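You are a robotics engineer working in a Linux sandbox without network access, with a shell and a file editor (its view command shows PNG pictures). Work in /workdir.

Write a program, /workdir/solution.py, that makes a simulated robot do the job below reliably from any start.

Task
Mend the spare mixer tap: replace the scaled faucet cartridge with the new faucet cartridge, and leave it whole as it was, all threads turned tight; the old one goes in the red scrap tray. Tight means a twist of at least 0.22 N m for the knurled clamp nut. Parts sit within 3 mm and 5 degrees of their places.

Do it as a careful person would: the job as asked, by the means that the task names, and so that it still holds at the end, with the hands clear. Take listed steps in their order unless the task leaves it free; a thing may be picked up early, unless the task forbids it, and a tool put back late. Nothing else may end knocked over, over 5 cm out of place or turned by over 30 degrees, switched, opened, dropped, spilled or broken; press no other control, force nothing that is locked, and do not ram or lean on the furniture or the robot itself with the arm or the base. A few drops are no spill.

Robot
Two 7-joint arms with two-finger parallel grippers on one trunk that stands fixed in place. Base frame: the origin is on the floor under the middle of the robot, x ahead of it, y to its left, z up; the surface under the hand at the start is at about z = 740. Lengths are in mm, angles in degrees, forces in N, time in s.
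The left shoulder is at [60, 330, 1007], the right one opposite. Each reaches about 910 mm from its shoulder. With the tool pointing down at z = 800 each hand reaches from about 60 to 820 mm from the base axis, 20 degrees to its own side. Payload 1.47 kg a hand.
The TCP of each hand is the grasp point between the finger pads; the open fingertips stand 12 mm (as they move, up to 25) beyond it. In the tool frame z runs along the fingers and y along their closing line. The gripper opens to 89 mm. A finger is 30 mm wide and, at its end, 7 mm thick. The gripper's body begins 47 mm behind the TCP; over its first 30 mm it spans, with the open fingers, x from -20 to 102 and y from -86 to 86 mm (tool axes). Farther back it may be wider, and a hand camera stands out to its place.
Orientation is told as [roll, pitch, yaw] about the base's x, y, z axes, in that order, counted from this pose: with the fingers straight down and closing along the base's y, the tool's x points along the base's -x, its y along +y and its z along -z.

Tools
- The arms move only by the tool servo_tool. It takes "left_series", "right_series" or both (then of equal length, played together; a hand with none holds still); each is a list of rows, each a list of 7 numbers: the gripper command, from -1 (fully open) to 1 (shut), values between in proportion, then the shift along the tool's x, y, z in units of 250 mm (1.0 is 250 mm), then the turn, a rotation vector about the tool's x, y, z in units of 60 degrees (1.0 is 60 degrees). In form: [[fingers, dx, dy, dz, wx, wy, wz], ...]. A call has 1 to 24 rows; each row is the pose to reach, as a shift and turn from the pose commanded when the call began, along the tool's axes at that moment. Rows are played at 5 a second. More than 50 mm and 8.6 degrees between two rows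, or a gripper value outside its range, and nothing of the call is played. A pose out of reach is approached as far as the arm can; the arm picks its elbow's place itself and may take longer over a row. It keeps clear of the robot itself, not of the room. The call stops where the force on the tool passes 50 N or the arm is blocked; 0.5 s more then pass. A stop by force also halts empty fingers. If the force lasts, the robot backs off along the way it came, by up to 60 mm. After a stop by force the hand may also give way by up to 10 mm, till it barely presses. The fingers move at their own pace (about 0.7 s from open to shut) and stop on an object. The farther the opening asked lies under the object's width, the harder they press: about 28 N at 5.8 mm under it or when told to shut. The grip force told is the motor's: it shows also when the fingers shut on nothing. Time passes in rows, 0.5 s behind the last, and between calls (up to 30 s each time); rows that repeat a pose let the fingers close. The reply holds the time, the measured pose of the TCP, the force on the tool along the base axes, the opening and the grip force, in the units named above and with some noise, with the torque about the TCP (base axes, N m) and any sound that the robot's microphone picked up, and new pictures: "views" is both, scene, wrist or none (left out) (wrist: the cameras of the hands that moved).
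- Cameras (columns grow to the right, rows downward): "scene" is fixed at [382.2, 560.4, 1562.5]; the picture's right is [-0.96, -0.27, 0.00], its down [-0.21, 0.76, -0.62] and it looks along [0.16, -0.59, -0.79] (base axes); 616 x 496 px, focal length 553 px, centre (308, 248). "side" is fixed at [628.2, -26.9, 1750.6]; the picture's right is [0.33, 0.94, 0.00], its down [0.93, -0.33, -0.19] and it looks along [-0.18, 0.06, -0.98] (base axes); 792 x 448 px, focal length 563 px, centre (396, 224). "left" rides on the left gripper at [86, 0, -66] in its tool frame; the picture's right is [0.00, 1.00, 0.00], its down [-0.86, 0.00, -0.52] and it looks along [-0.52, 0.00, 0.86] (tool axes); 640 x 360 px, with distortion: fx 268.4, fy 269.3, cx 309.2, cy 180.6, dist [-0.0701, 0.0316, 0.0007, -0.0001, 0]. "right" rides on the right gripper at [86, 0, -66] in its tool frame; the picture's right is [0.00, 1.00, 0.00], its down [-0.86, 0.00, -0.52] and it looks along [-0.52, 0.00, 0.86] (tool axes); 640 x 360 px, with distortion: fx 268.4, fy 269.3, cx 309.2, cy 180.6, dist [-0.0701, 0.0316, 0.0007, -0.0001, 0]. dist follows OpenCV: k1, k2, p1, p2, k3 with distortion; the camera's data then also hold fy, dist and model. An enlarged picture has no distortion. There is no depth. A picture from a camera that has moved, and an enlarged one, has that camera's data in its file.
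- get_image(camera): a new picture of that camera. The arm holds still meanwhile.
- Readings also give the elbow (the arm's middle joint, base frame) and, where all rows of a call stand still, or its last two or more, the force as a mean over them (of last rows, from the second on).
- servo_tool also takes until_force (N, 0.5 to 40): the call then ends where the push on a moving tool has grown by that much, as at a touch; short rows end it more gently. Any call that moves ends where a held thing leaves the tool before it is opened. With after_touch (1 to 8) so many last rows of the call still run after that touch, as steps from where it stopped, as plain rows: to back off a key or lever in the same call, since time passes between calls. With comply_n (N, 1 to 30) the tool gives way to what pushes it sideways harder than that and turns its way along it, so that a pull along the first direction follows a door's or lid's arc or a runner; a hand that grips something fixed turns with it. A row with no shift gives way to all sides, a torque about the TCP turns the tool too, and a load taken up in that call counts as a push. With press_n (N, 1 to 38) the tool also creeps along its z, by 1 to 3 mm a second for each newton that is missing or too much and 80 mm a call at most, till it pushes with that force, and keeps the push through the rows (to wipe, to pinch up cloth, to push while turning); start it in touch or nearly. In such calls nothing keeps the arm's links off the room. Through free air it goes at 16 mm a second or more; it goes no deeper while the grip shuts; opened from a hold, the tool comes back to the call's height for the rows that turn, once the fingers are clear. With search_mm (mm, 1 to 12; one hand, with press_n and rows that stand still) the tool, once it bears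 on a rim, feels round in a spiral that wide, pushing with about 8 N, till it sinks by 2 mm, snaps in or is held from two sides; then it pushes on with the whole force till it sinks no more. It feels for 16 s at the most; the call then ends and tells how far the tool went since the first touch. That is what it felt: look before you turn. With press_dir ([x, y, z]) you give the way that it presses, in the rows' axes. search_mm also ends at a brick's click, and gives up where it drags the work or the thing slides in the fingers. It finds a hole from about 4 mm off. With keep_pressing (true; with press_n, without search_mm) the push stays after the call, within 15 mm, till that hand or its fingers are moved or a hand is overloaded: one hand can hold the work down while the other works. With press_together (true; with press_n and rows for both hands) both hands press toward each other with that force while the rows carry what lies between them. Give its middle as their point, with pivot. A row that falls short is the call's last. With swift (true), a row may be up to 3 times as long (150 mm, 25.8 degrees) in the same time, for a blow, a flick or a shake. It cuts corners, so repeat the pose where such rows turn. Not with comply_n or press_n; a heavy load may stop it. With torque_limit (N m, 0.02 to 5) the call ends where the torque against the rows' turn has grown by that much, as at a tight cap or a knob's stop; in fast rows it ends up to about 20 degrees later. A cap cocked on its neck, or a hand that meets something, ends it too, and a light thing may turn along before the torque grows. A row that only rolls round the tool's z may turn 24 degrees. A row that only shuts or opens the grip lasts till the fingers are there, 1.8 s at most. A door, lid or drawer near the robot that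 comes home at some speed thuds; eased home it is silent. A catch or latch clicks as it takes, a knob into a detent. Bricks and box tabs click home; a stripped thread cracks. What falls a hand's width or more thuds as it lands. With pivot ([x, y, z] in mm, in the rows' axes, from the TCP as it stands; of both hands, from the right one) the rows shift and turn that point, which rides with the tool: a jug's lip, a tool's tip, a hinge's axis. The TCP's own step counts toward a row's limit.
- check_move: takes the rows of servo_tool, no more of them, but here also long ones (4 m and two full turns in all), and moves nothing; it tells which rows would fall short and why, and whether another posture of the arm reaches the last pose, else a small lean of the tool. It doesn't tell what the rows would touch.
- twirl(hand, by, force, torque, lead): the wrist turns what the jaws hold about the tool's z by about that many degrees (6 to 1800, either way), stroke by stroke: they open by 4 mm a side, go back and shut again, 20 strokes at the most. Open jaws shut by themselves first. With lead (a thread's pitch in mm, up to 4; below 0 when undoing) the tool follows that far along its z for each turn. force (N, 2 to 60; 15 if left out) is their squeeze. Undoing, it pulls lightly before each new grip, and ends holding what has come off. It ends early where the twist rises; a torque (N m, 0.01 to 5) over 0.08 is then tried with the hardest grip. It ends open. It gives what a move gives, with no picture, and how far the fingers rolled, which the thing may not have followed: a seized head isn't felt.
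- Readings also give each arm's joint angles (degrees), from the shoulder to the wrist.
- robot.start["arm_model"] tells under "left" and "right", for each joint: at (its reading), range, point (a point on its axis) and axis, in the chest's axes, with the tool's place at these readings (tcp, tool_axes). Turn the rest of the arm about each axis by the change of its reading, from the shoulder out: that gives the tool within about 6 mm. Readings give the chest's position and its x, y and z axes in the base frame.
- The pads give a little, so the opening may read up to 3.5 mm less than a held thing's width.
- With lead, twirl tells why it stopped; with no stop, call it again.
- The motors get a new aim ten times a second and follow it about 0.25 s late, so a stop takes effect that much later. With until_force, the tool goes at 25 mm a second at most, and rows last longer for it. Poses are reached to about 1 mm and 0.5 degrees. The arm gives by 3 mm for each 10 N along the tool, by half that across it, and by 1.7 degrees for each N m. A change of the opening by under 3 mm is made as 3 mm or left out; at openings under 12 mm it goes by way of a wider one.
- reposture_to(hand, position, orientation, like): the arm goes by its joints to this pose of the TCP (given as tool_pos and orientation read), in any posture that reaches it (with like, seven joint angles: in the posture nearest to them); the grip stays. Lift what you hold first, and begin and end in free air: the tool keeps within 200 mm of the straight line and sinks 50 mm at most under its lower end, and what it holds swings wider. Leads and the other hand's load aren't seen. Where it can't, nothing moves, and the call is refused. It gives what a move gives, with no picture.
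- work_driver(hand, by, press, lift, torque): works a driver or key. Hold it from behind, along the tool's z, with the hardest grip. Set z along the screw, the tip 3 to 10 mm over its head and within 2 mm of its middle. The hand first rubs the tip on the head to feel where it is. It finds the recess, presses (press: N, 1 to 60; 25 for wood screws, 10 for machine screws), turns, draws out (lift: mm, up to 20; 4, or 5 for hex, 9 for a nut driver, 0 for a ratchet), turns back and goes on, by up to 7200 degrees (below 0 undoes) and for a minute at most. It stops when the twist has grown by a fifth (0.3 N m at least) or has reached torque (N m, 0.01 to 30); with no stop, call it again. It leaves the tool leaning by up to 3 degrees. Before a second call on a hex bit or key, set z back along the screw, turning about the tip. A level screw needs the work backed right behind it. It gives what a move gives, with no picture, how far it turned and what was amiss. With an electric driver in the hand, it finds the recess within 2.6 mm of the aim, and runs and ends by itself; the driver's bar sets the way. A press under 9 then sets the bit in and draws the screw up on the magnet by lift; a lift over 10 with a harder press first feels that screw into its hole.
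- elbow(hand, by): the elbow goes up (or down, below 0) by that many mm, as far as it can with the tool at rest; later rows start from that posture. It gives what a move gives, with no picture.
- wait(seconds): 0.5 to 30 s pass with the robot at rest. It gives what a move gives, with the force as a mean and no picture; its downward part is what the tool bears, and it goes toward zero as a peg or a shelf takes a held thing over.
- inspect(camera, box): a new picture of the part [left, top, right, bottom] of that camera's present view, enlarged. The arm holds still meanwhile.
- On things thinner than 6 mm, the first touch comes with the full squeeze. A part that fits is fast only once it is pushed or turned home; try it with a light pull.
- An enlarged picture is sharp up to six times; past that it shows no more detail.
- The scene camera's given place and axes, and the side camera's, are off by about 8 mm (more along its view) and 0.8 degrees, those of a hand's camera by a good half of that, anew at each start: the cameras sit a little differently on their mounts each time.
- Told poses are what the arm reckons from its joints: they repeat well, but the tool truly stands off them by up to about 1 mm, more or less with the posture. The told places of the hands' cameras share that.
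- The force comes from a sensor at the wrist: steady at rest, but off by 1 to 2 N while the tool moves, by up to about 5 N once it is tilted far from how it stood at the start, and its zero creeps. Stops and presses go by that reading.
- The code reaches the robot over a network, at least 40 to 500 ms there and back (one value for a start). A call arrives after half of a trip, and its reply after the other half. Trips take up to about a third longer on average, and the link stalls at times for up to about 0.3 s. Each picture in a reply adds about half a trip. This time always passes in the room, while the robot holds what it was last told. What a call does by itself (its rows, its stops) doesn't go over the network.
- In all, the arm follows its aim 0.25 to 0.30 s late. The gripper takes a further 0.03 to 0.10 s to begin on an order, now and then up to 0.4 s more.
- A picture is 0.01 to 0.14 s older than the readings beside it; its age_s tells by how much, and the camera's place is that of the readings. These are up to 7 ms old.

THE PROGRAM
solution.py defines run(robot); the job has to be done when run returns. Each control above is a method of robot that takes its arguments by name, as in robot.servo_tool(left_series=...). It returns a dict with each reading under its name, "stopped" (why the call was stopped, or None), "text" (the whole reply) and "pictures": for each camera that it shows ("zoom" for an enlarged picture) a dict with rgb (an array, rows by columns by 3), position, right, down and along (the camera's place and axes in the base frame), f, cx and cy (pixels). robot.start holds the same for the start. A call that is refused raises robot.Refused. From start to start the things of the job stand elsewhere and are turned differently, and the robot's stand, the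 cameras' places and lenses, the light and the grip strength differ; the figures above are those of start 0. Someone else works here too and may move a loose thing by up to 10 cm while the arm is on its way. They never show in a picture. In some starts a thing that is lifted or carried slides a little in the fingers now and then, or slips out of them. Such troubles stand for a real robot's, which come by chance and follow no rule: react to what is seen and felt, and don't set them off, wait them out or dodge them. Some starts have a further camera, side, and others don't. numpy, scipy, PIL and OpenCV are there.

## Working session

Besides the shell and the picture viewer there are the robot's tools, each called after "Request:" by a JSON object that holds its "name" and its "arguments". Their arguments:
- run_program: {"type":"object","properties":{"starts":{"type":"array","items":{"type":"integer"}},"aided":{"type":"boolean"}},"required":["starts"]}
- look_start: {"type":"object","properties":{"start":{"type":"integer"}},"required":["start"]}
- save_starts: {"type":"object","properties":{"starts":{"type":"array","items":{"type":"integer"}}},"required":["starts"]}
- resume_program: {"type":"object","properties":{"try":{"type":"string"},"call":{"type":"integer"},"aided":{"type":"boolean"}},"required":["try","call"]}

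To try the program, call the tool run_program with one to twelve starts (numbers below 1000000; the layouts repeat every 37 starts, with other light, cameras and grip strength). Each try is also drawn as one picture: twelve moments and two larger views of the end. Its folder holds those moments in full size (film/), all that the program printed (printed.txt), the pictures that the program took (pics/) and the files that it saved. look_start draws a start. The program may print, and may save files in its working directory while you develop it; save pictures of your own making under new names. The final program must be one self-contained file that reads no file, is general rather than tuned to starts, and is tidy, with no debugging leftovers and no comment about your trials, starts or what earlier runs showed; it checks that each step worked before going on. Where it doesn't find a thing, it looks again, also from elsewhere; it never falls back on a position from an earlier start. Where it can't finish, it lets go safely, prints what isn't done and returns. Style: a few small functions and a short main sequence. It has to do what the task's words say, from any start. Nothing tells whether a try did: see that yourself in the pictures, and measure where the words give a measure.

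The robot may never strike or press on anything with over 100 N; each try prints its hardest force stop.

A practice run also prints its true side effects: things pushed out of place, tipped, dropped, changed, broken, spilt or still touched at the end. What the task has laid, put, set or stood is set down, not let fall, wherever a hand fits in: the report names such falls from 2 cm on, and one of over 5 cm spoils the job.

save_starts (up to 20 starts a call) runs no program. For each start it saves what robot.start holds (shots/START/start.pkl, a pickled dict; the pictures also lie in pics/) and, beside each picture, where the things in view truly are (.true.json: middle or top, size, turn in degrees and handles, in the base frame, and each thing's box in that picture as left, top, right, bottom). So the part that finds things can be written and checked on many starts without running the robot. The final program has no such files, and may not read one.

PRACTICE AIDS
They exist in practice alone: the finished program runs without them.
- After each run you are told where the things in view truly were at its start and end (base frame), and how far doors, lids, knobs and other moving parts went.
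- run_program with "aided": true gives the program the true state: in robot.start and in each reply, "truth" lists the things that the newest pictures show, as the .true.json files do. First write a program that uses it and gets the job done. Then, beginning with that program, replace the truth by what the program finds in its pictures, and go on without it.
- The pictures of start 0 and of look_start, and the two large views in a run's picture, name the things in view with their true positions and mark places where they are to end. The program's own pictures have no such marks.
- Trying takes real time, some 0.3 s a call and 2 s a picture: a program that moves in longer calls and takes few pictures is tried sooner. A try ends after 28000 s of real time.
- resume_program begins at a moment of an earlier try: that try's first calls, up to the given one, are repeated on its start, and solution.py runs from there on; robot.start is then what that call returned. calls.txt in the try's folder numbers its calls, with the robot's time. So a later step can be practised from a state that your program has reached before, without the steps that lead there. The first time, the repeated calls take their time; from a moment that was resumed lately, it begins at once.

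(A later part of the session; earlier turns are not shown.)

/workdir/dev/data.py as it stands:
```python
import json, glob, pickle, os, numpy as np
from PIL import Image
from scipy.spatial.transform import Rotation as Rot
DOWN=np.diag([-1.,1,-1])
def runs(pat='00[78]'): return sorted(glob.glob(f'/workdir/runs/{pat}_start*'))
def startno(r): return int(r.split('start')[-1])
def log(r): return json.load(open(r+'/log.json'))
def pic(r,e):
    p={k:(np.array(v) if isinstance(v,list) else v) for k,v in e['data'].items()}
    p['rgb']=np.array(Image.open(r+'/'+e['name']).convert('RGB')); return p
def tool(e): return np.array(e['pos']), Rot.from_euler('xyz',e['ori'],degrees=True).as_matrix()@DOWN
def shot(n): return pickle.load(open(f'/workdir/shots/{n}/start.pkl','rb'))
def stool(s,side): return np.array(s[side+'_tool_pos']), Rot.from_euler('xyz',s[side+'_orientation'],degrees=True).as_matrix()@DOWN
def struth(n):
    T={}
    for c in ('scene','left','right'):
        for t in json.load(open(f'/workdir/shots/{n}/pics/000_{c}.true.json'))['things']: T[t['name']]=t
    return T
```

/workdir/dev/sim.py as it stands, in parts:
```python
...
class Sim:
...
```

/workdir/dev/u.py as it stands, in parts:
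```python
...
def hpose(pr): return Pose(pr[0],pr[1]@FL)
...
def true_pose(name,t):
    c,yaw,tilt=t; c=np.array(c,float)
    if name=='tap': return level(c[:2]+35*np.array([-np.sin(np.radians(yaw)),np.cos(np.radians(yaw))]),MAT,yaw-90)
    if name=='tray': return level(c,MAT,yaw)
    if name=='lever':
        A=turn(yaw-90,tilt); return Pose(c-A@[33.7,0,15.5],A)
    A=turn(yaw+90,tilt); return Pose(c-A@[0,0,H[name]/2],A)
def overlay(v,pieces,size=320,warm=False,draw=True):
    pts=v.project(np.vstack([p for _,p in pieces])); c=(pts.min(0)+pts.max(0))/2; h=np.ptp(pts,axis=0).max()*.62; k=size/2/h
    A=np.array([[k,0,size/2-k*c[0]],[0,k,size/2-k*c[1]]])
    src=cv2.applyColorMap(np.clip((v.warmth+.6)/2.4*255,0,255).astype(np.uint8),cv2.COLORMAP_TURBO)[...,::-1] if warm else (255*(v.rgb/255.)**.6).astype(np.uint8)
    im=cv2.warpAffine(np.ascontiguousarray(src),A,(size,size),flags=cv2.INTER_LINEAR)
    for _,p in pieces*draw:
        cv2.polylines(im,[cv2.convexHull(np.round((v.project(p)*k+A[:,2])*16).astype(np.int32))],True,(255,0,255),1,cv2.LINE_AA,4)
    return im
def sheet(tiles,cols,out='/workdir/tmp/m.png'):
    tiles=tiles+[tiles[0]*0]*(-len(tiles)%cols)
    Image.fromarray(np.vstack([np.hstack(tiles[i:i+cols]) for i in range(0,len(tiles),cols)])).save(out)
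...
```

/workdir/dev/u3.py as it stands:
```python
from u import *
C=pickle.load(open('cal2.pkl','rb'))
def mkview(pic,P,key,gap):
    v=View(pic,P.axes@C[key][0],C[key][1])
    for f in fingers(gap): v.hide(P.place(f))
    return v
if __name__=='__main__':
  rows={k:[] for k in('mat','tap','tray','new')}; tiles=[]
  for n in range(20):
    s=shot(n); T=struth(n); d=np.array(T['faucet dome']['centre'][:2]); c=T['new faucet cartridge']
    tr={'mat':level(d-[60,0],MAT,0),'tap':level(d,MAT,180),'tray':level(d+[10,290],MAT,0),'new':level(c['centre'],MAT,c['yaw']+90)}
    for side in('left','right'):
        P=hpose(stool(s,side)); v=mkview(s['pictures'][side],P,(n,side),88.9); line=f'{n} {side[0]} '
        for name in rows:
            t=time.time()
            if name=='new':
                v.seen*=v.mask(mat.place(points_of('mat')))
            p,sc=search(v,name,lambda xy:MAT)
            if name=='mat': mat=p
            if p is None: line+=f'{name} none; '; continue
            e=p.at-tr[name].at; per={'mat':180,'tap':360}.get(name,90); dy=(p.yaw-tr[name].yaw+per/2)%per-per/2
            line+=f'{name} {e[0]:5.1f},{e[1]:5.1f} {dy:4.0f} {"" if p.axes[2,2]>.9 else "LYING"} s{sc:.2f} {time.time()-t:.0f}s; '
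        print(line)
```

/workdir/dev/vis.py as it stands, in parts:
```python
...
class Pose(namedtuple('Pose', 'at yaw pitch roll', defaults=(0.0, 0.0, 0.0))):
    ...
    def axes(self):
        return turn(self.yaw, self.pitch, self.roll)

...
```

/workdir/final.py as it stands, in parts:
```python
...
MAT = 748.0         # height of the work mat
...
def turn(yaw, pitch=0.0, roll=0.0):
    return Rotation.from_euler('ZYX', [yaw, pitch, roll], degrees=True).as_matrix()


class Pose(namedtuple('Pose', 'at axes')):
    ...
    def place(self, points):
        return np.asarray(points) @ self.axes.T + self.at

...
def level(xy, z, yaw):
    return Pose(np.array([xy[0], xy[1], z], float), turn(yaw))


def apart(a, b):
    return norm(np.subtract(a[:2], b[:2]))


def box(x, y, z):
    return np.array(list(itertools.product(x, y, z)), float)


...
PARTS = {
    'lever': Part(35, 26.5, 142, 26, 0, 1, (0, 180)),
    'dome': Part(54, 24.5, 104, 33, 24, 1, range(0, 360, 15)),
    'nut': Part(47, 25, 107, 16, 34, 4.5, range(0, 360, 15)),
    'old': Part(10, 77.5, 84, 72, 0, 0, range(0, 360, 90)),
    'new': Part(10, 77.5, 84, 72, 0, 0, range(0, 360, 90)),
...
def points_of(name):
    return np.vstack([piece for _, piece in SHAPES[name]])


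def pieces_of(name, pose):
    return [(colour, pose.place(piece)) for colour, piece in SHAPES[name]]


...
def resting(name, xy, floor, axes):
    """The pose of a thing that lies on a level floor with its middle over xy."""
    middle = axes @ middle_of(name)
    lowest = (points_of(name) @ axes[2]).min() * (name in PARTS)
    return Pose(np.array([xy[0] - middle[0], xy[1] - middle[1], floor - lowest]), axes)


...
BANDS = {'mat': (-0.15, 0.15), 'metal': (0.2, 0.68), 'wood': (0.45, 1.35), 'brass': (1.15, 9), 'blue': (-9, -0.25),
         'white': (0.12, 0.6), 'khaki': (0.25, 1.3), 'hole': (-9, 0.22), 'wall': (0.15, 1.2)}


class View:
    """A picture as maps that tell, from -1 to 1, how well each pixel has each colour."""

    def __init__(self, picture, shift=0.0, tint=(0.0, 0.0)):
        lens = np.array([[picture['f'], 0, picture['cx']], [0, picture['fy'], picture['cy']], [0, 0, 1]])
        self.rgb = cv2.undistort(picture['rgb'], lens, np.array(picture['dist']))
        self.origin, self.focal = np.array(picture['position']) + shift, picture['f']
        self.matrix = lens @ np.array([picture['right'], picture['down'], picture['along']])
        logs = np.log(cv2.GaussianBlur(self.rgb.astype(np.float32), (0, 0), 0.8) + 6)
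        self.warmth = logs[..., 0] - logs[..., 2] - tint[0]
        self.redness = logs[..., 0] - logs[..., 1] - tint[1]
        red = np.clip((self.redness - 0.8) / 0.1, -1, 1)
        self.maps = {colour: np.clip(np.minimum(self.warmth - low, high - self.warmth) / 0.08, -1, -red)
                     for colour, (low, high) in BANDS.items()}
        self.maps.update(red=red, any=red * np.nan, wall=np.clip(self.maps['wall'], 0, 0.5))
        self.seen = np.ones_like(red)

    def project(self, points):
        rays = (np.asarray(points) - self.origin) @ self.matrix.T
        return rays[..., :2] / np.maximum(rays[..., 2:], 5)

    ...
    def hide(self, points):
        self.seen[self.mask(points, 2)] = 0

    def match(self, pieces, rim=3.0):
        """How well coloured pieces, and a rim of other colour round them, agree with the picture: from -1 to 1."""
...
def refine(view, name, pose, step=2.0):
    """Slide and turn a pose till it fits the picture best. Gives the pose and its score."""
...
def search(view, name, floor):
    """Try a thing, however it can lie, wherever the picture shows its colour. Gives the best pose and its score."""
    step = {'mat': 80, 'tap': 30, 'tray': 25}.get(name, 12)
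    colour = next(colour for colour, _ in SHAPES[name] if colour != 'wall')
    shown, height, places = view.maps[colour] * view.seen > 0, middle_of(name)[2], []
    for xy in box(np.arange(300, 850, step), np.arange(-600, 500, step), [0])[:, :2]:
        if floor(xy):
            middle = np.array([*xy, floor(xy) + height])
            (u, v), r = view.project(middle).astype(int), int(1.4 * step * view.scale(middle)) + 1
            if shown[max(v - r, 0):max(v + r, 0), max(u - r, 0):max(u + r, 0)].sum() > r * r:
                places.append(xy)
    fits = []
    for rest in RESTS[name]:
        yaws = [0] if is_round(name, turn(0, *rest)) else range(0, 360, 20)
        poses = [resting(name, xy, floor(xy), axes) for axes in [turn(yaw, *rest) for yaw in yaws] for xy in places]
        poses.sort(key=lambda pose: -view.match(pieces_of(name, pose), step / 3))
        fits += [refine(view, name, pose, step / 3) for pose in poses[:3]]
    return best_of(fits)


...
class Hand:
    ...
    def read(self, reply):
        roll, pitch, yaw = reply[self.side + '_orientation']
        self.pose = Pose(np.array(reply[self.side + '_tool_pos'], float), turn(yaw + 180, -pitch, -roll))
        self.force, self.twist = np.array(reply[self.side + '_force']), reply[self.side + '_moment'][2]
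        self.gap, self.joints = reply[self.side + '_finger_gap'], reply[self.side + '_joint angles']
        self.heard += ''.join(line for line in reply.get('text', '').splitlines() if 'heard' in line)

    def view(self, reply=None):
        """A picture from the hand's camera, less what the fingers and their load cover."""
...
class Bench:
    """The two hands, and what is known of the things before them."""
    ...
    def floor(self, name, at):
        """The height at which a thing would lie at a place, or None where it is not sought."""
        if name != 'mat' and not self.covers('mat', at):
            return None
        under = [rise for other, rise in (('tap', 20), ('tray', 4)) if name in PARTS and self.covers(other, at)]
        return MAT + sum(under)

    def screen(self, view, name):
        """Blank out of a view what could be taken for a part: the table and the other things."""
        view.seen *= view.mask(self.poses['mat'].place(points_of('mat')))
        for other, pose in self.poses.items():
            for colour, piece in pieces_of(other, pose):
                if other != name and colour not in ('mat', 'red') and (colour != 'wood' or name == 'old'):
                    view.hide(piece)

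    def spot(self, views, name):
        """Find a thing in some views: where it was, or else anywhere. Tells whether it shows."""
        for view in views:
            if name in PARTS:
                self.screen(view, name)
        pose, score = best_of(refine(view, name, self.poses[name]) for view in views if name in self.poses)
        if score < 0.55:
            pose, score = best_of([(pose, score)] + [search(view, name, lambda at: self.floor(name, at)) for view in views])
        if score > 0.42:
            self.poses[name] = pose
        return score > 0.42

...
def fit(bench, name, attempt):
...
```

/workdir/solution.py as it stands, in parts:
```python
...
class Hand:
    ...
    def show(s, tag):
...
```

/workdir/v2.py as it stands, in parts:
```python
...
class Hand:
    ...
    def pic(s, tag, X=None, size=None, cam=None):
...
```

```bash
cd /workdir/dev && cat > u10.py <<'EOF'
from u import *
import final
class R:
    class Refused(Exception): pass
    def __init__(s,n): s.start=shot(n)
B=final.best_of
for n in range(20):
    t0=time.time(); r=R(n); b=Bench(r); T=struth(n); d=np.array(T['faucet dome']['centre'][:2]); c=T['new faucet cartridge']
    tr={'mat':level(d-[60,0],MAT,0),'tap':level(d,MAT,180),'tray':level(d+[10,290],MAT,0),'new':level(c['centre'],MAT,c['yaw']+90)}
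    line=f'{n} '
    for name in tr:
        views=[h.view(r.start) for h in b.hands]
        ok=b.spot(views,name)
        if not ok: line+=f'{name} NONE; '; continue
        p=b.poses[name]; e=p.at-tr[name].at; per={'mat':180,'tap':360}.get(name,90); dy=(p.yaw-tr[name].yaw+per/2)%per-per/2
        sc=max(v.match(pieces_of(name,p)) for v in views)
        line+=f'{name} {e[0]:5.1f},{e[1]:5.1f} {dy*(name!="new"):3.0f} {"" if p.axes[2,2]>.9 else "LYING"} s{sc:.2f}; '
    print(line,f'{time.time()-t0:.0f}s')
EOF
python u10.py
cat > u11.py <<'EOF'
from u import *
tiles=[]
for n in (0,3,8):
    s=shot(n); T=struth(n); d=np.array(T['faucet dome']['centre'][:2]); p=dict(s['pictures']['scene']); p.setdefault('fy',p['f']); p['dist']=p.get('dist') if p.get('dist') is not None else [0]*5
    v=View(p); t=level(d,MAT,180)
    tiles.append(overlay(v,[('x',t.place(box((0,130),(0,0.1),(20,173))))],500,draw=False))
sheet(tiles,3)
EOF
python u11.py; ls ../runs/008_start4/film | head -20
```

```text
0 mat  -2.2,  7.5   0  s0.60; tap   0.2, -4.2   0  s0.92; tray  -1.9,  5.0   2  s0.82; new  -0.5, -3.6   0  s0.73;  4s
1 mat   2.0, -3.3   0  s0.59; tap   3.9, -5.3  -0  s0.92; tray  -1.6, -0.2   0  s0.81; new  -0.8,  3.2   0  s0.62;  4s
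2 mat   0.3, -3.3  -0  s0.59; tap   2.7, -1.6   0  s0.90; tray   2.6, -1.0   2  s0.83; new  -2.8,  0.5   0  s0.69;  4s
3 mat  -1.3, -8.3   0  s0.57; tap   1.8, -1.6   0  s0.88; tray   2.8, -1.8   0  s0.81; new   1.5, -3.9  -0  s0.62;  4s
4 mat   4.5,  3.3  -0  s0.61; tap   7.4,  1.7  -0  s0.91; tray  11.4,  7.3   0  s0.85; new  -0.5,  1.9  -0  s0.68;  4s
5 mat   2.0, -1.7   0  s0.57; tap   5.5,  0.3   0  s0.93; tray   6.7,  2.9  -1  s0.84; new   6.0,  0.4  -0  s0.59;  4s
00_0s.png
01_16s.png
02_38s.png
03_54s.png
04_72s.png
05_100s.png
06_121s.png
07_155s.png
08_189s.png
09_225s.png
10_280s.png
11_316s.pngTraceback (most recent call last):
  File "/workdir/dev/u10.py", line 13, in <module>
    ok=b.spot(views,name)
  File "/workdir/final.py", line 494, in spot
    pose, score = best_of([(pose, score)] + [search(view, name, lambda at: self.floor(name, at)) for view in views])
                                             ~~~~~~^^^^^^^^^^^^^^^^^^^^^^^^^^^^^^^^^^^^^^^^^^^^^
  File "/workdir/final.py", line 267, in search
    if floor(xy):
       ~~~~~^^^^
  File "/workdir/final.py", line 494, in <lambda>
    pose, score = best_of([(pose, score)] + [search(view, name, lambda at: self.floor(name, at)) for view in views])
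                                                                           ~~~~~~~~~~^^^^^^^^^^
  File "/workdir/final.py", line 476, in floor
    under = [rise for other, rise in (('tap', 20), ('tray', 4)) if name in PARTS and self.covers(other, at)]
                                                                                     ~~~~~~~~~~~^^^^^^^^^^^
  File "/workdir/final.py", line 469, in covers
    outline, local = SHAPES[name][0][1][:, :2], self.poses[name].local([at[0], at[1], MAT])[:2]
                                                ~~~~~~~~~~^^^^^^
KeyError: 'tray'
```

View /workdir/tmp/m.png

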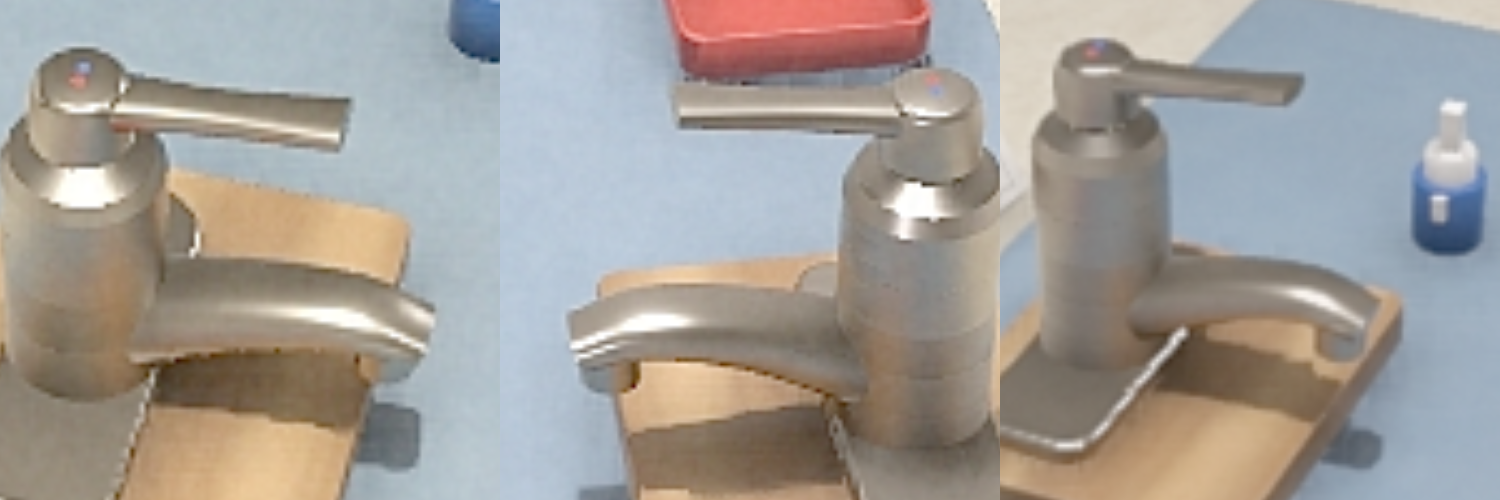

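```bash
cd /workdir/dev && sed -i "s/if not ok: line+=f'{name} NONE; '; continue/if not ok: line+=f'{name} NONE; '; b.poses[name]=tr[name]; continue/" u10.py && python u10.py | tail -14
cat > u12.py <<'EOF'
from u3 import *
import final
class B(Bench):
    def __init__(s): s.poses={}
def bench(e,off):
    b=B(); t=true_pose('tap',e['truth']['tap']); b.poses={'tap':t,'mat':level(t.at[:2]-[60,0],MAT,0),'tray':true_pose('tray',e['truth']['tray'])}
    return b
res={}
for r in runs('008')[:12]:
    for e in log(r):
        name,_,suf=e['tag'].partition('_')
        if not((name in PARTS and suf=='mat') or e['tag']=='placed'): continue
        if e['tag']=='placed': name='old'
        P=hpose(tool(e)); key=(startno(r),e['side']); pc=pic(r,e)
        loose={n:true_pose(n,e['truth'][n]) for n in PARTS if n in e['truth'] and e['truth'][n][0][2]<800}
        if name not in loose or apart(loose[name].at,P.at)>150: continue
        b=bench(e,0); b.poses.update({n:p for n,p in loose.items() if n!=name})
        v=mkview(pc,P,key,e['gap']); b.screen(v,name); t0=time.time()
        p,s=search(v,name,lambda at:b.floor(name,at)); dt=time.time()-t0
        err=apart(p.at,loose[name].at) if p else 999; up=p.axes[2,2] if p else 0
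        v.hide(loose[name].place(points_of(name)*1.2)); q,s2=search(v,name,lambda at:b.floor(name,at))
        b=bench(e,0); v=mkview(pc,P,key,e['gap']); b.screen(v,name); v.hide(loose[name].place(points_of(name)*1.2)); q3,s3=search(v,name,lambda at:b.floor(name,at))
        print(startno(r),e['tag'],f'true s{s:.2f} err {err:.1f} up {up:.2f}/{loose[name].axes[2,2]:.2f} {dt:.1f}s | absent {s2:.2f}',None if q is None else (q.at-b.poses['tap'].at).round(),f'| others unknown {s3:.2f}')
EOF
python u12.py
```

```text
6 mat  -3.0,-157.5  -0  s0.60; tap  -2.9,  0.6   0  s0.89; tray NONE; new NONE;  4s
7 mat   2.0,  1.7   0  s0.61; tap   3.6, -1.6   0  s0.94; tray   2.8,  1.1   1  s0.83; new   0.6, -3.4   0  s0.64;  4s
8 mat  -0.5, -3.3   0  s0.58; tap   2.4, -2.3  -0  s0.88; tray   0.8, -0.5   0  s0.83; new  -3.0, -2.5  -0  s0.65;  4s
9 mat   5.3, -5.0   0  s0.59; tap   0.5, -1.2   0  s0.94; tray   7.8, -1.2   0  s0.82; new   8.9, -4.6  -0  s0.62;  4s
10 mat   2.8,  0.8   0  s0.57; tap   4.2, -0.3   0  s0.91; tray   4.1, -0.7   1  s0.83; new   3.1, -2.6  -0  s0.64;  4s
11 mat   2.0,-10.0  -0  s0.57; tap   4.2, -4.7   0  s0.94; tray   3.4,  4.5   0  s0.86; new   2.5, -4.6  -0  s0.67;  4s
12 mat   5.3,  0.8  -0  s0.62; tap   6.1, -1.2   0  s0.94; tray   8.3,  2.1   2  s0.84; new   6.8, -2.9  -0  s0.53;  4s
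13 mat  -0.5, -5.8   0  s0.59; tap   8.3, -5.6  -1  s0.92; tray  -0.3, -2.3   1  s0.84; new   3.6, -3.4  -0  s0.59;  4s
14 mat  -5.5, -1.7   0  s0.56; tap  -7.1,-41.0 -91  s0.83; tray  -1.1,  0.3   1  s0.81; new  -1.5, -1.8  -0  s0.65;  4s
15 mat  -0.5,  0.8  -0  s0.57; tap   1.6, -5.6   6  s0.79; tray  -0.3, -3.6   0  s0.83; new  -5.5, -2.9  -0  s0.66;  5s
16 mat   5.3,  0.8  -0  s0.60; tap   8.3, -1.3  -0  s0.92; tray   7.8, -1.5  -0  s0.84; new   6.1, -1.2   0  s0.55;  5s
17 mat  -1.3,  6.7   0  s0.60; tap   1.1,  5.2   0  s0.91; tray  -0.6,  7.3   0  s0.84; new   0.8,  0.6  -0  s0.48;  4s
18 mat   2.0,-152.5   0  s0.59; tap   4.2,  1.6   0  s0.89; tray NONE; new NONE;  3s
19 mat  -3.8, -1.7   0  s0.56; tap  -0.8, -0.0   0  s0.88; tray  -5.0, -3.3  -2  s0.75; new  -0.8, -2.4  -0  s0.60;  4s
1 new_mat true s0.69 err 1.8 up 1.00/1.00 0.3s | absent -1.00 None | others unknown -1.00
1 nut_mat true s0.75 err 0.7 up 1.00/1.00 0.4s | absent -1.00 None | others unknown -1.00
1 dome_mat true s0.72 err 1.1 up 1.00/1.00 0.6s | absent 0.11 [-106.   26.   27.] | others unknown 0.34
1 lever_mat true s0.83 err 1.9 up 0.94/0.95 1.7s | absent 0.19 [47. 80.  6.] | others unknown 0.32
1 lever_mat true s0.64 err 5.2 up 0.94/-1.00 2.0s | absent 0.18 [ 20. 363.  18.] | others unknown 0.27
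10 new_mat true s0.80 err 1.7 up 1.00/1.00 0.3s | absent -1.00 None | others unknown -1.00
10 new_mat true s0.79 err 0.7 up 1.00/1.00 0.3s | absent -1.00 None | others unknown -1.00
10 nut_mat true s0.76 err 1.3 up 1.00/1.00 0.4s | absent -1.00 None | others unknown -1.00
10 nut_mat true s0.76 err 0.8 up 1.00/1.00 0.4s | absent -1.00 None | others unknown -1.00
10 nut_mat true s0.73 err 0.9 up 1.00/1.00 0.4s | absent -1.00 None | others unknown -1.00
10 nut_mat true s0.27 err 3.7 up 0.00/1.00 0.4s | absent -1.00 None | others unknown -1.00
10 dome_mat true s0.70 err 0.6 up 1.00/1.00 0.6s | absent 0.27 [-81.   5.  27.] | others unknown 0.31
10 lever_mat true s0.87 err 1.5 up 0.94/0.95 2.0s | absent 0.19 [-12.  95.  38.] | others unknown 0.19
11 old_mat true s0.90 err 2.0 up 1.00/1.00 0.4s | absent -1.00 None | others unknown 0.50
11 old_mat true s0.87 err 4.1 up 1.00/1.00 0.8s | absent 0.40 [91. 74. 18.] | others unknown 0.37
11 placed true s0.93 err 1.9 up 1.00/1.00 0.6s | absent -1.00 None | others unknown -1.00
11 new_mat true s0.78 err 3.0 up 1.00/1.00 0.3s | absent -1.00 None | others unknown -1.00
11 new_mat true s0.68 err 4.0 up 1.00/1.00 0.3s | absent -1.00 None | others unknown -1.00
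11 nut_mat true s0.65 err 8.2 up 1.00/1.00 0.5s | absent -1.00 None | others unknown -1.00
11 dome_mat true s0.75 err 1.4 up 1.00/1.00 0.7s | absent 0.14 [-111.   47.   27.] | others unknown 0.14
11 lever_mat true s0.87 err 0.6 up 0.94/0.95 2.0s | absent 0.14 [32. 84. 18.] | others unknown 0.14
12 new_mat true s-1.00 err 999.0 up 0.00/1.00 0.2s | absent -1.00 None | others unknown -1.00
12 nut_mat true s0.74 err 0.7 up 1.00/1.00 0.5s | absent -1.00 None | others unknown -1.00
12 dome_mat true s0.73 err 1.2 up 1.00/1.00 0.7s | absent 0.15 [-88. -67.  27.] | others unknown 0.39
12 lever_mat true s0.87 err 0.5 up 0.94/0.95 2.3s | absent 0.31 [ -82. -109.   18.] | others unknown 0.35
18 old_mat true s0.92 err 1.6 up 1.00/1.00 0.4s | absent -1.00 None | others unknown 0.49
18 old_mat true s0.89 err 0.6 up 1.00/1.00 0.6s | absent 0.13 [110. 171.  18.] | others unknown 0.70
18 placed true s0.92 err 2.0 up 1.00/1.00 0.5s | absent 0.03 [ 18. 306.  22.] | others unknown 0.03
18 new_mat true s0.57 err 1.2 up 1.00/1.00 0.3s | absent -1.00 None | others unknown -1.00
18 new_mat true s-1.00 err 999.0 up 0.00/1.00 0.2s | absent -1.00 None | others unknown -1.00
18 nut_mat true s0.56 err 2.1 up 1.00/1.00 0.4s | absent -1.00 None | others unknown -1.00
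18 dome_mat true s0.75 err 1.2 up 1.00/1.00 0.6s | absent 0.17 [-113.   45.   27.] | others unknown 0.17
18 lever_mat true s0.83 err 1.4 up 0.94/0.94 1.5s | absent 0.12 [11. 91. 18.] | others unknown 0.12
18 lever_mat true s0.78 err 1.0 up 0.94/0.95 1.5s | absent -1.00 None | others unknown -1.00
18 lever_mat true s0.80 err 2.2 up 0.94/0.94 1.6s | absent -1.00 None | others unknown -1.00
2 old_mat true s0.94 err 1.2 up 1.00/1.00 0.5s | absent -1.00 None | others unknown 0.43
2 old_mat true s0.90 err 3.1 up 1.00/1.00 0.6s | absent 0.41 [96. 80. 18.] | others unknown 0.54
2 placed true s0.93 err 2.0 up 1.00/1.00 0.4s | absent -1.00 None | others unknown -1.00
2 new_mat true s0.74 err 1.8 up 1.00/1.00 0.3s | absent -1.00 None | others unknown -1.00
2 new_mat true s0.64 err 0.9 up 1.00/1.00 0.2s | absent -1.00 None | others unknown -1.00
2 nut_mat true s0.71 err 2.4 up 1.00/1.00 0.4s | absent -1.00 None | others unknown -1.00
2 dome_mat true s0.72 err 0.4 up 1.00/1.00 0.6s | absent 0.14 [-112.   22.   27.] | others unknown 0.19
2 lever_mat true s0.87 err 1.7 up 0.94/0.95 2.2s | absent 0.26 [-101.  366.    6.] | others unknown 0.26
4 old_mat true s0.93 err 1.0 up 1.00/1.00 0.5s | absent -1.00 None | others unknown 0.48
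4 old_mat true s0.90 err 1.2 up 1.00/1.00 0.4s | absent -1.00 None | others unknown 0.63
4 placed true s0.93 err 1.1 up 1.00/1.00 0.5s | absent -1.00 None | others unknown -1.00
4 new_mat true s0.72 err 2.9 up 1.00/1.00 0.3s | absent -1.00 None | others unknown -1.00
4 new_mat true s0.67 err 4.0 up 1.00/1.00 0.3s | absent -1.00 None | others unknown -1.00
4 nut_mat true s0.72 err 0.5 up 1.00/1.00 0.4s | absent -1.00 None | others unknown -1.00
4 dome_mat true s0.74 err 2.6 up 1.00/1.00 0.5s | absent -1.00 None | others unknown 0.26
4 lever_mat true s0.88 err 0.8 up 0.94/0.95 2.1s | absent 0.17 [-12.  96.  38.] | others unknown 0.17
6 new_mat true s0.63 err 0.8 up 1.00/1.00 0.3s | absent -1.00 None | others unknown -1.00
6 new_mat true s-1.00 err 999.0 up 0.00/1.00 0.2s | absent -1.00 None | others unknown -1.00
6 new_mat true s0.78 err 1.2 up 1.00/1.00 0.3s | absent -1.00 None | others unknown -1.00
6 new_mat true s0.75 err 3.2 up 1.00/1.00 0.2s | absent -1.00 None | others unknown -1.00
6 nut_mat true s0.74 err 1.4 up 1.00/1.00 0.5s | absent -1.00 None | others unknown -1.00
6 dome_mat true s0.75 err 0.4 up 1.00/1.00 0.6s | absent 0.14 [-112.   39.   27.] | others unknown 0.21
6 lever_mat true s0.86 err 1.4 up 0.94/0.95 2.1s | absent 0.17 [68. 84. 18.] | others unknown 0.17
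7 old_mat true s0.81 err 71.5 up 0.00/0.00 0.5s | absent -1.00 None | others unknown 0.51
7 old_mat true s0.92 err 74.3 up 0.00/0.00 0.5s | absent -1.00 None | others unknown 0.62
8 old_mat true s0.93 err 1.3 up 1.00/1.00 0.5s | absent -1.00 None | others unknown 0.49
8 old_mat true s0.92 err 1.9 up 1.00/1.00 0.5s | absent 0.17 [107. 141.  18.] | others unknown 0.72
8 placed true s0.93 err 1.6 up 1.00/1.00 0.5s | absent -1.00 None | others unknown -1.00
8 new_mat true s0.81 err 2.8 up 1.00/1.00 0.3s | absent -1.00 None | others unknown -1.00
8 new_mat true s-1.00 err 999.0 up 0.00/1.00 0.2s | absent -1.00 None | others unknown -1.00
8 nut_mat true s0.71 err 3.3 up 1.00/1.00 0.4s | absent -1.00 None | others unknown -1.00
9 old_mat true s0.93 err 0.5 up 1.00/1.00 0.4s | absent -1.00 None | others unknown 0.57
9 old_mat true s0.89 err 3.1 up 1.00/1.00 0.5s | absent 0.32 [95. 76. 18.] | others unknown 0.47
9 placed true s0.92 err 1.5 up 1.00/1.00 0.5s | absent 0.03 [ 19. 306.  22.] | others unknown 0.03
9 new_mat true s0.70 err 0.6 up 1.00/1.00 0.3s | absent -1.00 None | others unknown -1.00
9 new_mat true s-1.00 err 999.0 up 0.00/1.00 0.2s | absent -1.00 None | others unknown -1.00
9 nut_mat true s0.66 err 1.4 up 1.00/1.00 0.4s | absent -1.00 None | others unknown -1.00
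9 dome_mat true s0.75 err 1.6 up 1.00/1.00 0.7s | absent 0.17 [-115.   40.   27.] | others unknown 0.17
9 lever_mat true s0.88 err 1.4 up 0.94/0.95 2.3s | absent 0.20 [48. 83.  6.] | others unknown 0.20
```

```bash
cd /workdir/dev && cat > u13.py <<'EOF'
from u import *
class R:
    def __init__(s,n): s.start=shot(n)
tiles=[]
for n in (6,18):
    r=R(n); b=Bench(r); T=struth(n); d=np.array(T['faucet dome']['centre'][:2]); t=level(d-[60,0],MAT,0)
    for h in b.hands:
        v=h.view(r.start); p,s=search(v,'mat',lambda at:MAT); print(n,h.side,(p.at-t.at).round(),round(s,3),refine(v,'mat',t)[1])
        im=v.rgb.copy()
        for q,c in((p,(255,0,0)),(t,(0,255,0))): cv2.polylines(im,[cv2.convexHull(v.project(q.place(points_of('mat'))).astype(np.int32))],True,c,1)
        tiles+=[im,np.repeat(((v.maps['mat']*v.seen+1)*127).astype(np.uint8)[...,None],3,2)]
sheet(tiles,2)
EOF
python u13.py
```

```text
6 right [-4.  6.  0.] 0.546 0.5438592339195906
6 left [  -3. -158.    0.] 0.599 0.5895665515702038
18 right [0. 5. 0.] 0.59 0.5914430430318264
18 left [   2. -152.    0.] 0.595 0.594161456951446
```

View /workdir/tmp/m.png

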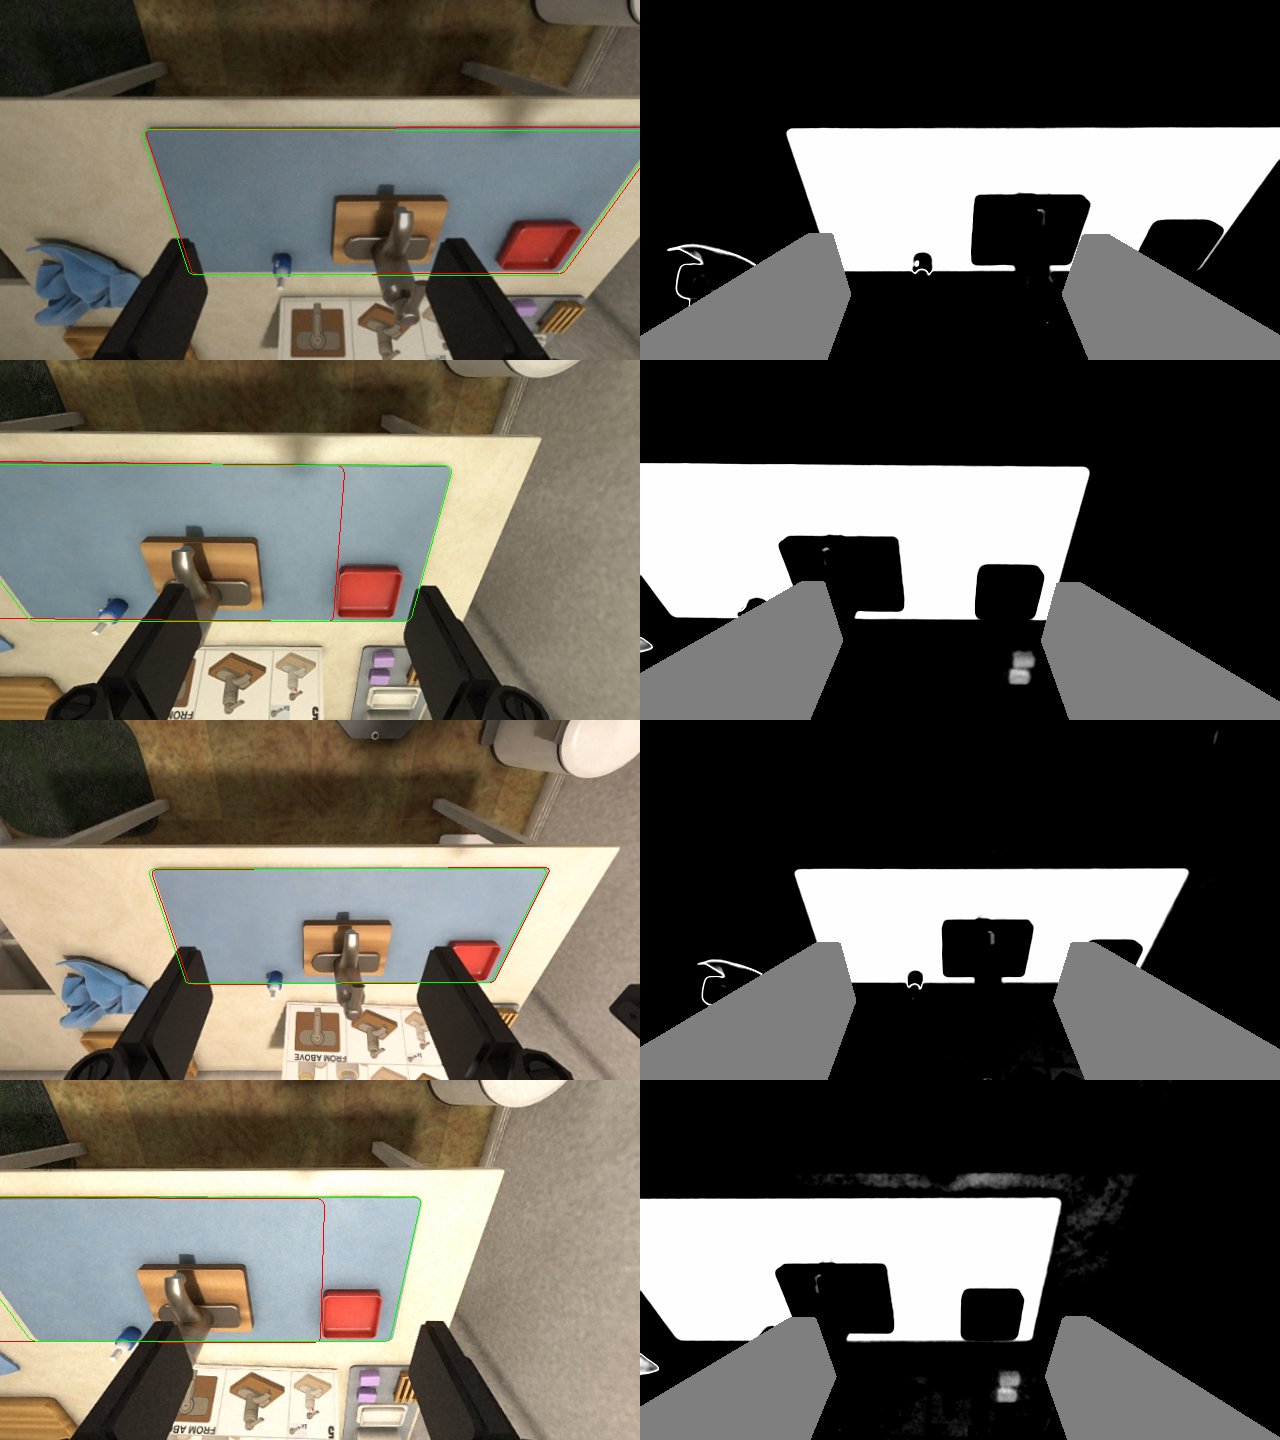

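```bash
cd /workdir && python - <<'EOF'
s=open('final.py').read()
def rep(a,b):
    global s
    assert s.count(a)==1,(s.count(a),a)
    s=s.replace(a,b)
rep("self.maps.update(red=red, any=red * np.nan, wall=np.clip(self.maps['wall'], 0, 0.5))",
    "self.maps.update(red=red, any=red * np.nan, wall=np.clip(self.maps['wall'], 0, 0.5), mat=np.maximum(self.maps['mat'], red))")
rep(".sum() > r * r:",".sum() > r * r / 2:")
rep("""        poses = [resting(name, xy, floor(xy), axes) for axes in [turn(yaw, *rest) for yaw in yaws] for xy in places]
        poses.sort(key=lambda pose: -view.match(pieces_of(name, pose), step / 3))
        fits += [refine(view, name, pose, step / 3) for pose in poses[:3]]
""","""        rough = []
        for axes in [turn(yaw, *rest) for yaw in yaws]:
            poses = [resting(name, xy, floor(xy), axes) for xy in places]
            rough += sorted(((view.match(pieces_of(name, pose), step / 3), pose) for pose in poses), key=lambda fit: -fit[0])[:2]
        fits += [refine(view, name, pose, step / 3) for _, pose in sorted(rough, key=lambda fit: -fit[0])[:8]]
""")
rep("if score < 0.55:","if score < FOUND[name] + 0.15:")
rep("""        if score > 0.42:
            self.poses[name] = pose
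        return score > 0.42""","""        if score > FOUND[name]:
            self.poses[name] = pose
        return score > FOUND[name]""")
rep("""

class View:""","""
# The least score at which a thing counts as found.
FOUND = {'mat': 0.4, 'tap': 0.62, 'tray': 0.5, 'lever': 0.52, 'dome': 0.48, 'nut': 0.4, 'old': 0.65, 'new': 0.4}


class View:""")
s=s.replace("'wall': (0.15, 1.2)}\n\n# The least","'wall': (0.15, 1.2)}\n# The least")
open('final.py','w').write(s)
EOF
cd dev; python u10.py; python u12.py | awk '{s=substr($4,2)+0; if (s<0.62 || $6>3.5) print}'
```

```text
0 mat  -2.2,  7.5   0  s0.68; tap   0.2, -4.2   0  s0.92; tray  -1.9,  5.0   2  s0.82; new  -0.5, -3.6   0  s0.73;  5s
1 mat   2.0, -3.3   0  s0.67; tap   3.9, -5.3  -0  s0.92; tray   0.5, -0.2   1  s0.82; new   0.2,  1.0   0  s0.65;  5s
2 mat   0.3, -3.3  -0  s0.67; tap   2.7, -1.6   0  s0.90; tray   2.6, -1.0   2  s0.83; new -11.4, 12.3  -0 LYING s0.71;  6s
3 mat   2.0, -1.7   0  s0.64; tap   1.8, -1.6   0  s0.88; tray   2.8, -1.8   0  s0.81; new   1.5, -3.9  -0  s0.62;  5s
4 mat   4.5,  3.3  -0  s0.69; tap   7.4,  1.7  -0  s0.91; tray  11.4,  7.3   0  s0.85; new  -9.7, 13.9   0 LYING s0.69;  5s
5 mat   2.0, -1.7   0  s0.66; tap   5.5,  0.3   0  s0.93; tray   6.7,  2.9  -1  s0.84; new   6.0,  0.4  -0  s0.59;  5s
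6 mat  -1.3, -5.0  -0  s0.67; tap  -2.9,  0.6   0  s0.89; tray   0.8, -0.2   0  s0.86; new NONE;  6s
7 mat   2.0,  1.7   0  s0.69; tap   3.6, -1.6   0  s0.94; tray   2.8,  1.1   1  s0.83; new   0.6, -3.4   0  s0.64;  6s
8 mat  -0.5, -3.3   0  s0.66; tap   2.4, -2.3  -0  s0.88; tray   0.8, -0.5   0  s0.83; new  -3.0, -2.5  -0  s0.65;  6s
9 mat  -0.5, -5.0   0  s0.67; tap   0.5, -1.2   0  s0.94; tray   7.8, -1.2   0  s0.82; new   8.9, -4.6  -0  s0.62;  6s
10 mat   0.3, -7.5   0  s0.66; tap   4.2, -0.3   0  s0.91; tray   4.1, -0.7   1  s0.83; new   3.1, -2.6  -0  s0.64;  6s
11 mat   2.0,-10.0  -0  s0.65; tap   4.2, -4.7   0  s0.94; tray   3.4,  4.5   0  s0.86; new   2.5, -4.6  -0  s0.67;  6s
12 mat   5.3,  0.8  -0  s0.70; tap   6.1, -1.2   0  s0.94; tray   8.3,  2.1   2  s0.84; new   6.8, -2.9  -0  s0.53;  6s
13 mat  -0.5, -5.8   0  s0.67; tap   8.3, -5.6  -1  s0.92; tray  -0.3, -2.3   1  s0.84; new  -8.1, -3.2  -0 LYING s0.62;  5s
14 mat  -5.5, -1.7   0  s0.64; tap   0.8, -1.2   0  s0.88; tray  -1.1,  0.3   1  s0.81; new  -1.5, -1.8  -0  s0.65;  6s
15 mat  -0.5,  0.8  -0  s0.66; tap   1.6, -5.6   6  s0.79; tray  -0.3, -3.6   0  s0.83; new  -5.5, -2.9  -0  s0.66;  6s
16 mat   5.3,  0.8  -0  s0.68; tap   8.3, -1.3  -0  s0.92; tray   7.8, -1.5  -0  s0.84; new   6.1, -1.2   0  s0.55;  6s
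17 mat  -1.3,  6.7   0  s0.68; tap   1.1,  5.2   0  s0.91; tray  -0.6,  7.3   0  s0.84; new   0.8,  0.6  -0  s0.48;  6s
18 mat   2.0,  0.8   0  s0.68; tap   3.3,  2.5   0  s0.92; tray   1.0,  4.2   0  s0.83; new NONE;  6s
19 mat  -2.2, -3.3   0  s0.64; tap  -0.8, -0.0   0  s0.88; tray  -5.0, -3.3  -2  s0.75; new -12.7,  9.8   0 LYING s0.64;  6s
1 lever_mat true s0.64 err 5.2 up 0.94/-1.00 4.2s | absent 0.22 [-69. 372.   6.] | others unknown 0.28
10 nut_mat true s0.27 err 3.7 up 0.00/1.00 0.6s | absent -1.00 None | others unknown -1.00
11 old_mat true s0.87 err 4.1 up 1.00/1.00 1.4s | absent 0.40 [91. 74. 18.] | others unknown 0.40
11 new_mat true s0.68 err 4.0 up 1.00/1.00 0.4s | absent -1.00 None | others unknown -1.00
11 nut_mat true s0.65 err 8.2 up 1.00/1.00 0.6s | absent -1.00 None | others unknown 0.26
18 new_mat true s0.57 err 1.2 up 1.00/1.00 0.4s | absent -1.00 None | others unknown -1.00
18 new_mat true s0.31 err 3.6 up 1.00/1.00 0.4s | absent -1.00 None | others unknown -1.00
18 nut_mat true s0.56 err 2.1 up 1.00/1.00 0.5s | absent -1.00 None | others unknown -1.00
4 new_mat true s0.67 err 4.0 up 1.00/1.00 0.5s | absent -1.00 None | others unknown -1.00
6 new_mat true s0.58 err 1.4 up 1.00/1.00 0.5s | absent -1.00 None | others unknown -1.00
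7 old_mat true s0.81 err 71.5 up 0.00/0.00 1.2s | absent 0.08 [-73. 394.  18.] | others unknown 0.51
7 old_mat true s0.92 err 74.3 up 0.00/0.00 1.3s | absent 0.06 [-250.  380.   18.] | others unknown 0.62
8 new_mat true s0.71 err 4.6 up 1.00/1.00 0.4s | absent -1.00 None | others unknown -1.00
9 new_mat true s0.58 err 1.2 up 1.00/1.00 0.4s | absent -1.00 None | others unknown -1.00
```

```bash
cd /workdir && python - <<'EOF'
s=open('final.py').read()
def rep(a,b):
    global s
    assert s.count(a)==1,(s.count(a),a)
    s=s.replace(a,b)
rep("if score < FOUND[name] + 0.15:","if score < FOUND[name] + 0.15 or pose.axes[2, 2] < 0.8:")
open('final.py','w').write(s)
EOF
cat > dev/wrap.py <<'EOF'


# ======================================================================= development logging (not in the final file)
import json as _json, inspect as _inspect, traceback as _tb
from PIL import Image as _Image
_SHORT = {'spare faucet lever': 'lever', 'faucet dome': 'dome', 'knurled clamp nut': 'nut', 'scaled faucet cartridge': 'old',
          'new faucet cartridge': 'new', 'spare mixer tap': 'tap', 'scrap': 'tray'}
_TRUE, _PICS, _NOW = {}, [], [0.0]
_F = [None]
def _log(*a):
    print(f'[{_NOW[0]:.1f}]', *a, file=_F[0], flush=True)
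def _r(v, n=1): return ' '.join(f'{x:.{n}f}' for x in np.ravel(v))
def _where():
    names = [f.function for f in _inspect.stack(0)[2:] if not f.function.startswith(('_', '<'))]
    return '/'.join(reversed([n for n in names if n not in ('play', 'persist', 'run', 'call')][:4]))
class _Robot:
    def __init__(s, robot):
        s.robot, s.start, s.Refused, s.n = robot, robot.start, robot.Refused, 0
        s.note(robot.start)
    def note(s, r):
        new = ''
        for t in r.get('truth') or []:
            n = _SHORT.get(t['name'])
            if n:
                v = (t.get('centre') or t['top'], t['yaw'], t.get('tilt', 0))
                if n not in _TRUE or np.abs(np.subtract(v[0], _TRUE[n][0])).max() > .4 or abs(v[1] - _TRUE[n][1]) > 1 or abs(v[2] - _TRUE[n][2]) > 1:
                    new += f' {n}:{_r(v[0])} y{v[1]:.0f} t{v[2]:.0f}'; _TRUE[n] = v
        return new
    def __getattr__(s, name):
        def call(**kw):
            where = _where(); s.n += 1
            try: r = getattr(s.robot, name)(**kw)
            except s.Refused as e:
                _log(where, name, 'REFUSED', e); raise
            if 'time' not in r:
                _log(where, name, r.get('text')); return r
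            _NOW[0] = r['time']; new = s.note(r)
            sides = [k for k in ('left', 'right') if k + '_series' in kw or kw.get('hand') == k or kw.get('camera') == k]
            ex = [l[:130] for l in r['text'].split('\n') if l and not l.startswith(('left_', 'right_', 'chest', 'time')) and 'joints allow' not in l]
            opts = ' '.join(f'{k}={v}' for k, v in kw.items() if not k.endswith('_series') and k not in ('camera', 'hand', 'position', 'orientation', 'like'))
            for k in sides:
                g = lambda q: r[k + '_' + q]
                _log(f'#{s.n}', where, k[0], len(kw.get(k + '_series', [])), opts, f'P {_r(g("tool_pos"))} O {_r(g("orientation"))} F {_r(g("force"))} M {_r(g("moment"), 2)} gap {g("finger_gap")} gf {g("gripper_force")} J {_r(g("joint angles"), 0)} |', new, *(ex if name != 'get_image' else []))
            if name == 'get_image':
                k = kw['camera']; p = r['pictures'][k]; f = f'p{len(_PICS):03d}.png'; _Image.fromarray(p['rgb']).save(f)
                _PICS.append(dict(name=f, tag=where, side=k, pos=list(r[k + '_tool_pos']), ori=list(r[k + '_orientation']), gap=r[k + '_finger_gap'], truth=dict(_TRUE), time=r['time'],
                                  data={q: (v.tolist() if isinstance(v, np.ndarray) else v) for q, v in p.items() if q != 'rgb'}))
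                _json.dump(_PICS, open('log.json', 'w'))
            return r
        return call
def _trace(f, show):
    def _g(*a, **k):
        out = f(*a, **k); _log('  >', f.__name__, show(a, out)); return out
    _g.__name__ = f.__name__
    return _g
def _pose(p): return 'None' if p is None else f'{_r(p.at)} yaw {p.yaw:.1f} up {_r(p.axes[2], 2)}'
refine_ = refine
Bench.spot = _trace(Bench.spot, lambda a, o: f'{a[2]} {o} p{len(_PICS) - 1} ' + (f'{_pose(a[0].poses[a[2]])} s{max(v.match(pieces_of(a[2], a[0].poses[a[2]])) for v in a[1]):.2f}' if a[2] in a[0].poses else ''))
Bench.verify = _trace(Bench.verify, lambda a, o: f'{a[2]} p{len(_PICS) - 1} {_pose(o)}')
feel_top = _trace(feel_top, lambda a, o: f'{a[1]} {o:.1f} seated {a[0].seated} axis {_pose(a[0].poses["tap"])}')
find_lug = _trace(find_lug, lambda a, o: _pose(a[0].poses['new']))
_run, _print = run, print
def print(*a, **k):
    _print(*a, **k)
    if 'file' not in k and _F[0]: _log('PRINT', *a)
def run(robot):
    _F[0] = open('trace.txt', 'w')
    try: _run(_Robot(robot))
    except Exception:
        _log(_tb.format_exc()); _print(_tb.format_exc()[-600:])
    _print('time', _NOW[0])
EOF
cat final.py dev/wrap.py > solution.py && cd dev && cat > simw.py <<'EOF'
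import sys,os
from sim import *
import importlib.util
sp=importlib.util.spec_from_file_location('m','/workdir/solution.py'); m=importlib.util.module_from_spec(sp); sp.loader.exec_module(m)
os.makedirs('/tmp/mock',exist_ok=True); os.chdir('/tmp/mock'); m.run(Sim(int(sys.argv[1]),eval(sys.argv[2]) if len(sys.argv)>2 else ()))
EOF
python simw.py 1 "[('slip','nut',250,0),('move','dome',300,880,(-30,60,0)),('slip','lever',0,0),('move','new',100,830,(0,-50,0))]"; head -40 /tmp/mock/trace.txt | cut -c1-200
```

```text
et(k + '_series', [])), opts, f'P {_r(g("tool_pos"))} O {_r(g("orientation"))} F {_r(g("force"))} M {_r(g("moment"), 2)} gap {g("finger_gap")} gf {g("gripper_force")} J {_r(g("joint angles"), 0)} |', new, *(ex if name != 'get_image' else []))
                                                                                                                                                                                            ~^^^^^^^^^^^^^^^^^
  File "/workdir/solution.py", line 933, in <lambda>
    g = lambda q: r[k + '_' + q]
                  ~^^^^^^^^^^^^^
KeyError: 'left_gripper_force'

time 3.8000000000000007
[0.0]   > spot mat True p-1 499.2 -170.0 748.0 yaw 0.0 up 0.00 0.00 1.00 s0.73
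[0.0]   > spot tap True p-1 558.8 -170.0 748.0 yaw 180.0 up 0.00 0.00 1.00 s1.00
[0.0]   > spot tray True p-1 568.8 120.1 748.0 yaw 90.0 up 0.00 0.00 1.00 s1.00
[0.0]   > spot new True p-1 577.2 -382.1 748.0 yaw 0.0 up 0.00 0.00 1.00 s0.81
[3.8] Traceback (most recent call last):
  File "/workdir/solution.py", line 959, in run
    try: _run(_Robot(robot))
         ~~~~^^^^^^^^^^^^^^^
  File "/workdir/solution.py", line 886, in run
    persist(bench, *steps[0])
    ~~~~~~~^^^^^^^^^^^^^^^^^^
  File "/workdir/solution.py", line 862, in persist
    return step(bench, name, attempt)
  File "/workdir/solution.py", line 820, in choose_worker
    bench.locate('tap')
    ~~~~~~~~~~~~^^^^^^^
  File "/workdir/solution.py", line 519, in locate
    if self.look(name, at) and (apart(self.poses[name].at, at) < 30 or self.look(name, self.poses[name].at)):
       ~~~~~~~~~^^^^^^^^^^
  File "/workdir/solution.py", line 511, in look
    hand.travel(hand.over(hand.shoulder + way * min(1, REACH / norm(way))), 6)
    ~~~~~~~~~~~^^^^^^^^^^^^^^^^^^^^^^^^^^^^^^^^^^^^^^^^^^^^^^^^^^^^^^^^^^^^^^^
  File "/workdir/solution.py", line 445, in travel
    self.other.park()
    ~~~~~~~~~~~~~~~^^
  File "/workdir/solution.py", line 441, in park
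    self.move(home, 15)
    ~~~~~~~~~^^^^^^^^^^
  File "/workdir/solution.py", line 414, in move
    if self.play(rows + rows[-1:]):
       ~~~~~~~~~^^^^^^^^^^^^^^^^^^
  File "/workdir/solution.py", line 358, in play
    reply = self.robot.servo_tool(**{self.side + '_series': series}, **options)
  File "/workdir/solution.py", line 934, in call
    _log(f'#{s.n}', where, k[0], len(kw.get(k + '_series', [])), opts, f'P {_r(g("tool_pos"))} O {_r(g("orientation"))} F {_r(g("force"))} M {_r(g("moment"), 2)} gap {g("finger_gap")} gf {g("gripper_f
                                                                                                                                                                                            ~^^^^^^^^^^^
  File "/workdir/solution.py", line 933, in <lambda>
    g = lambda q: r[k + '_' + q]
                  ~^^^^^^^^^^^^^
KeyError: 'left_gripper_force'
```

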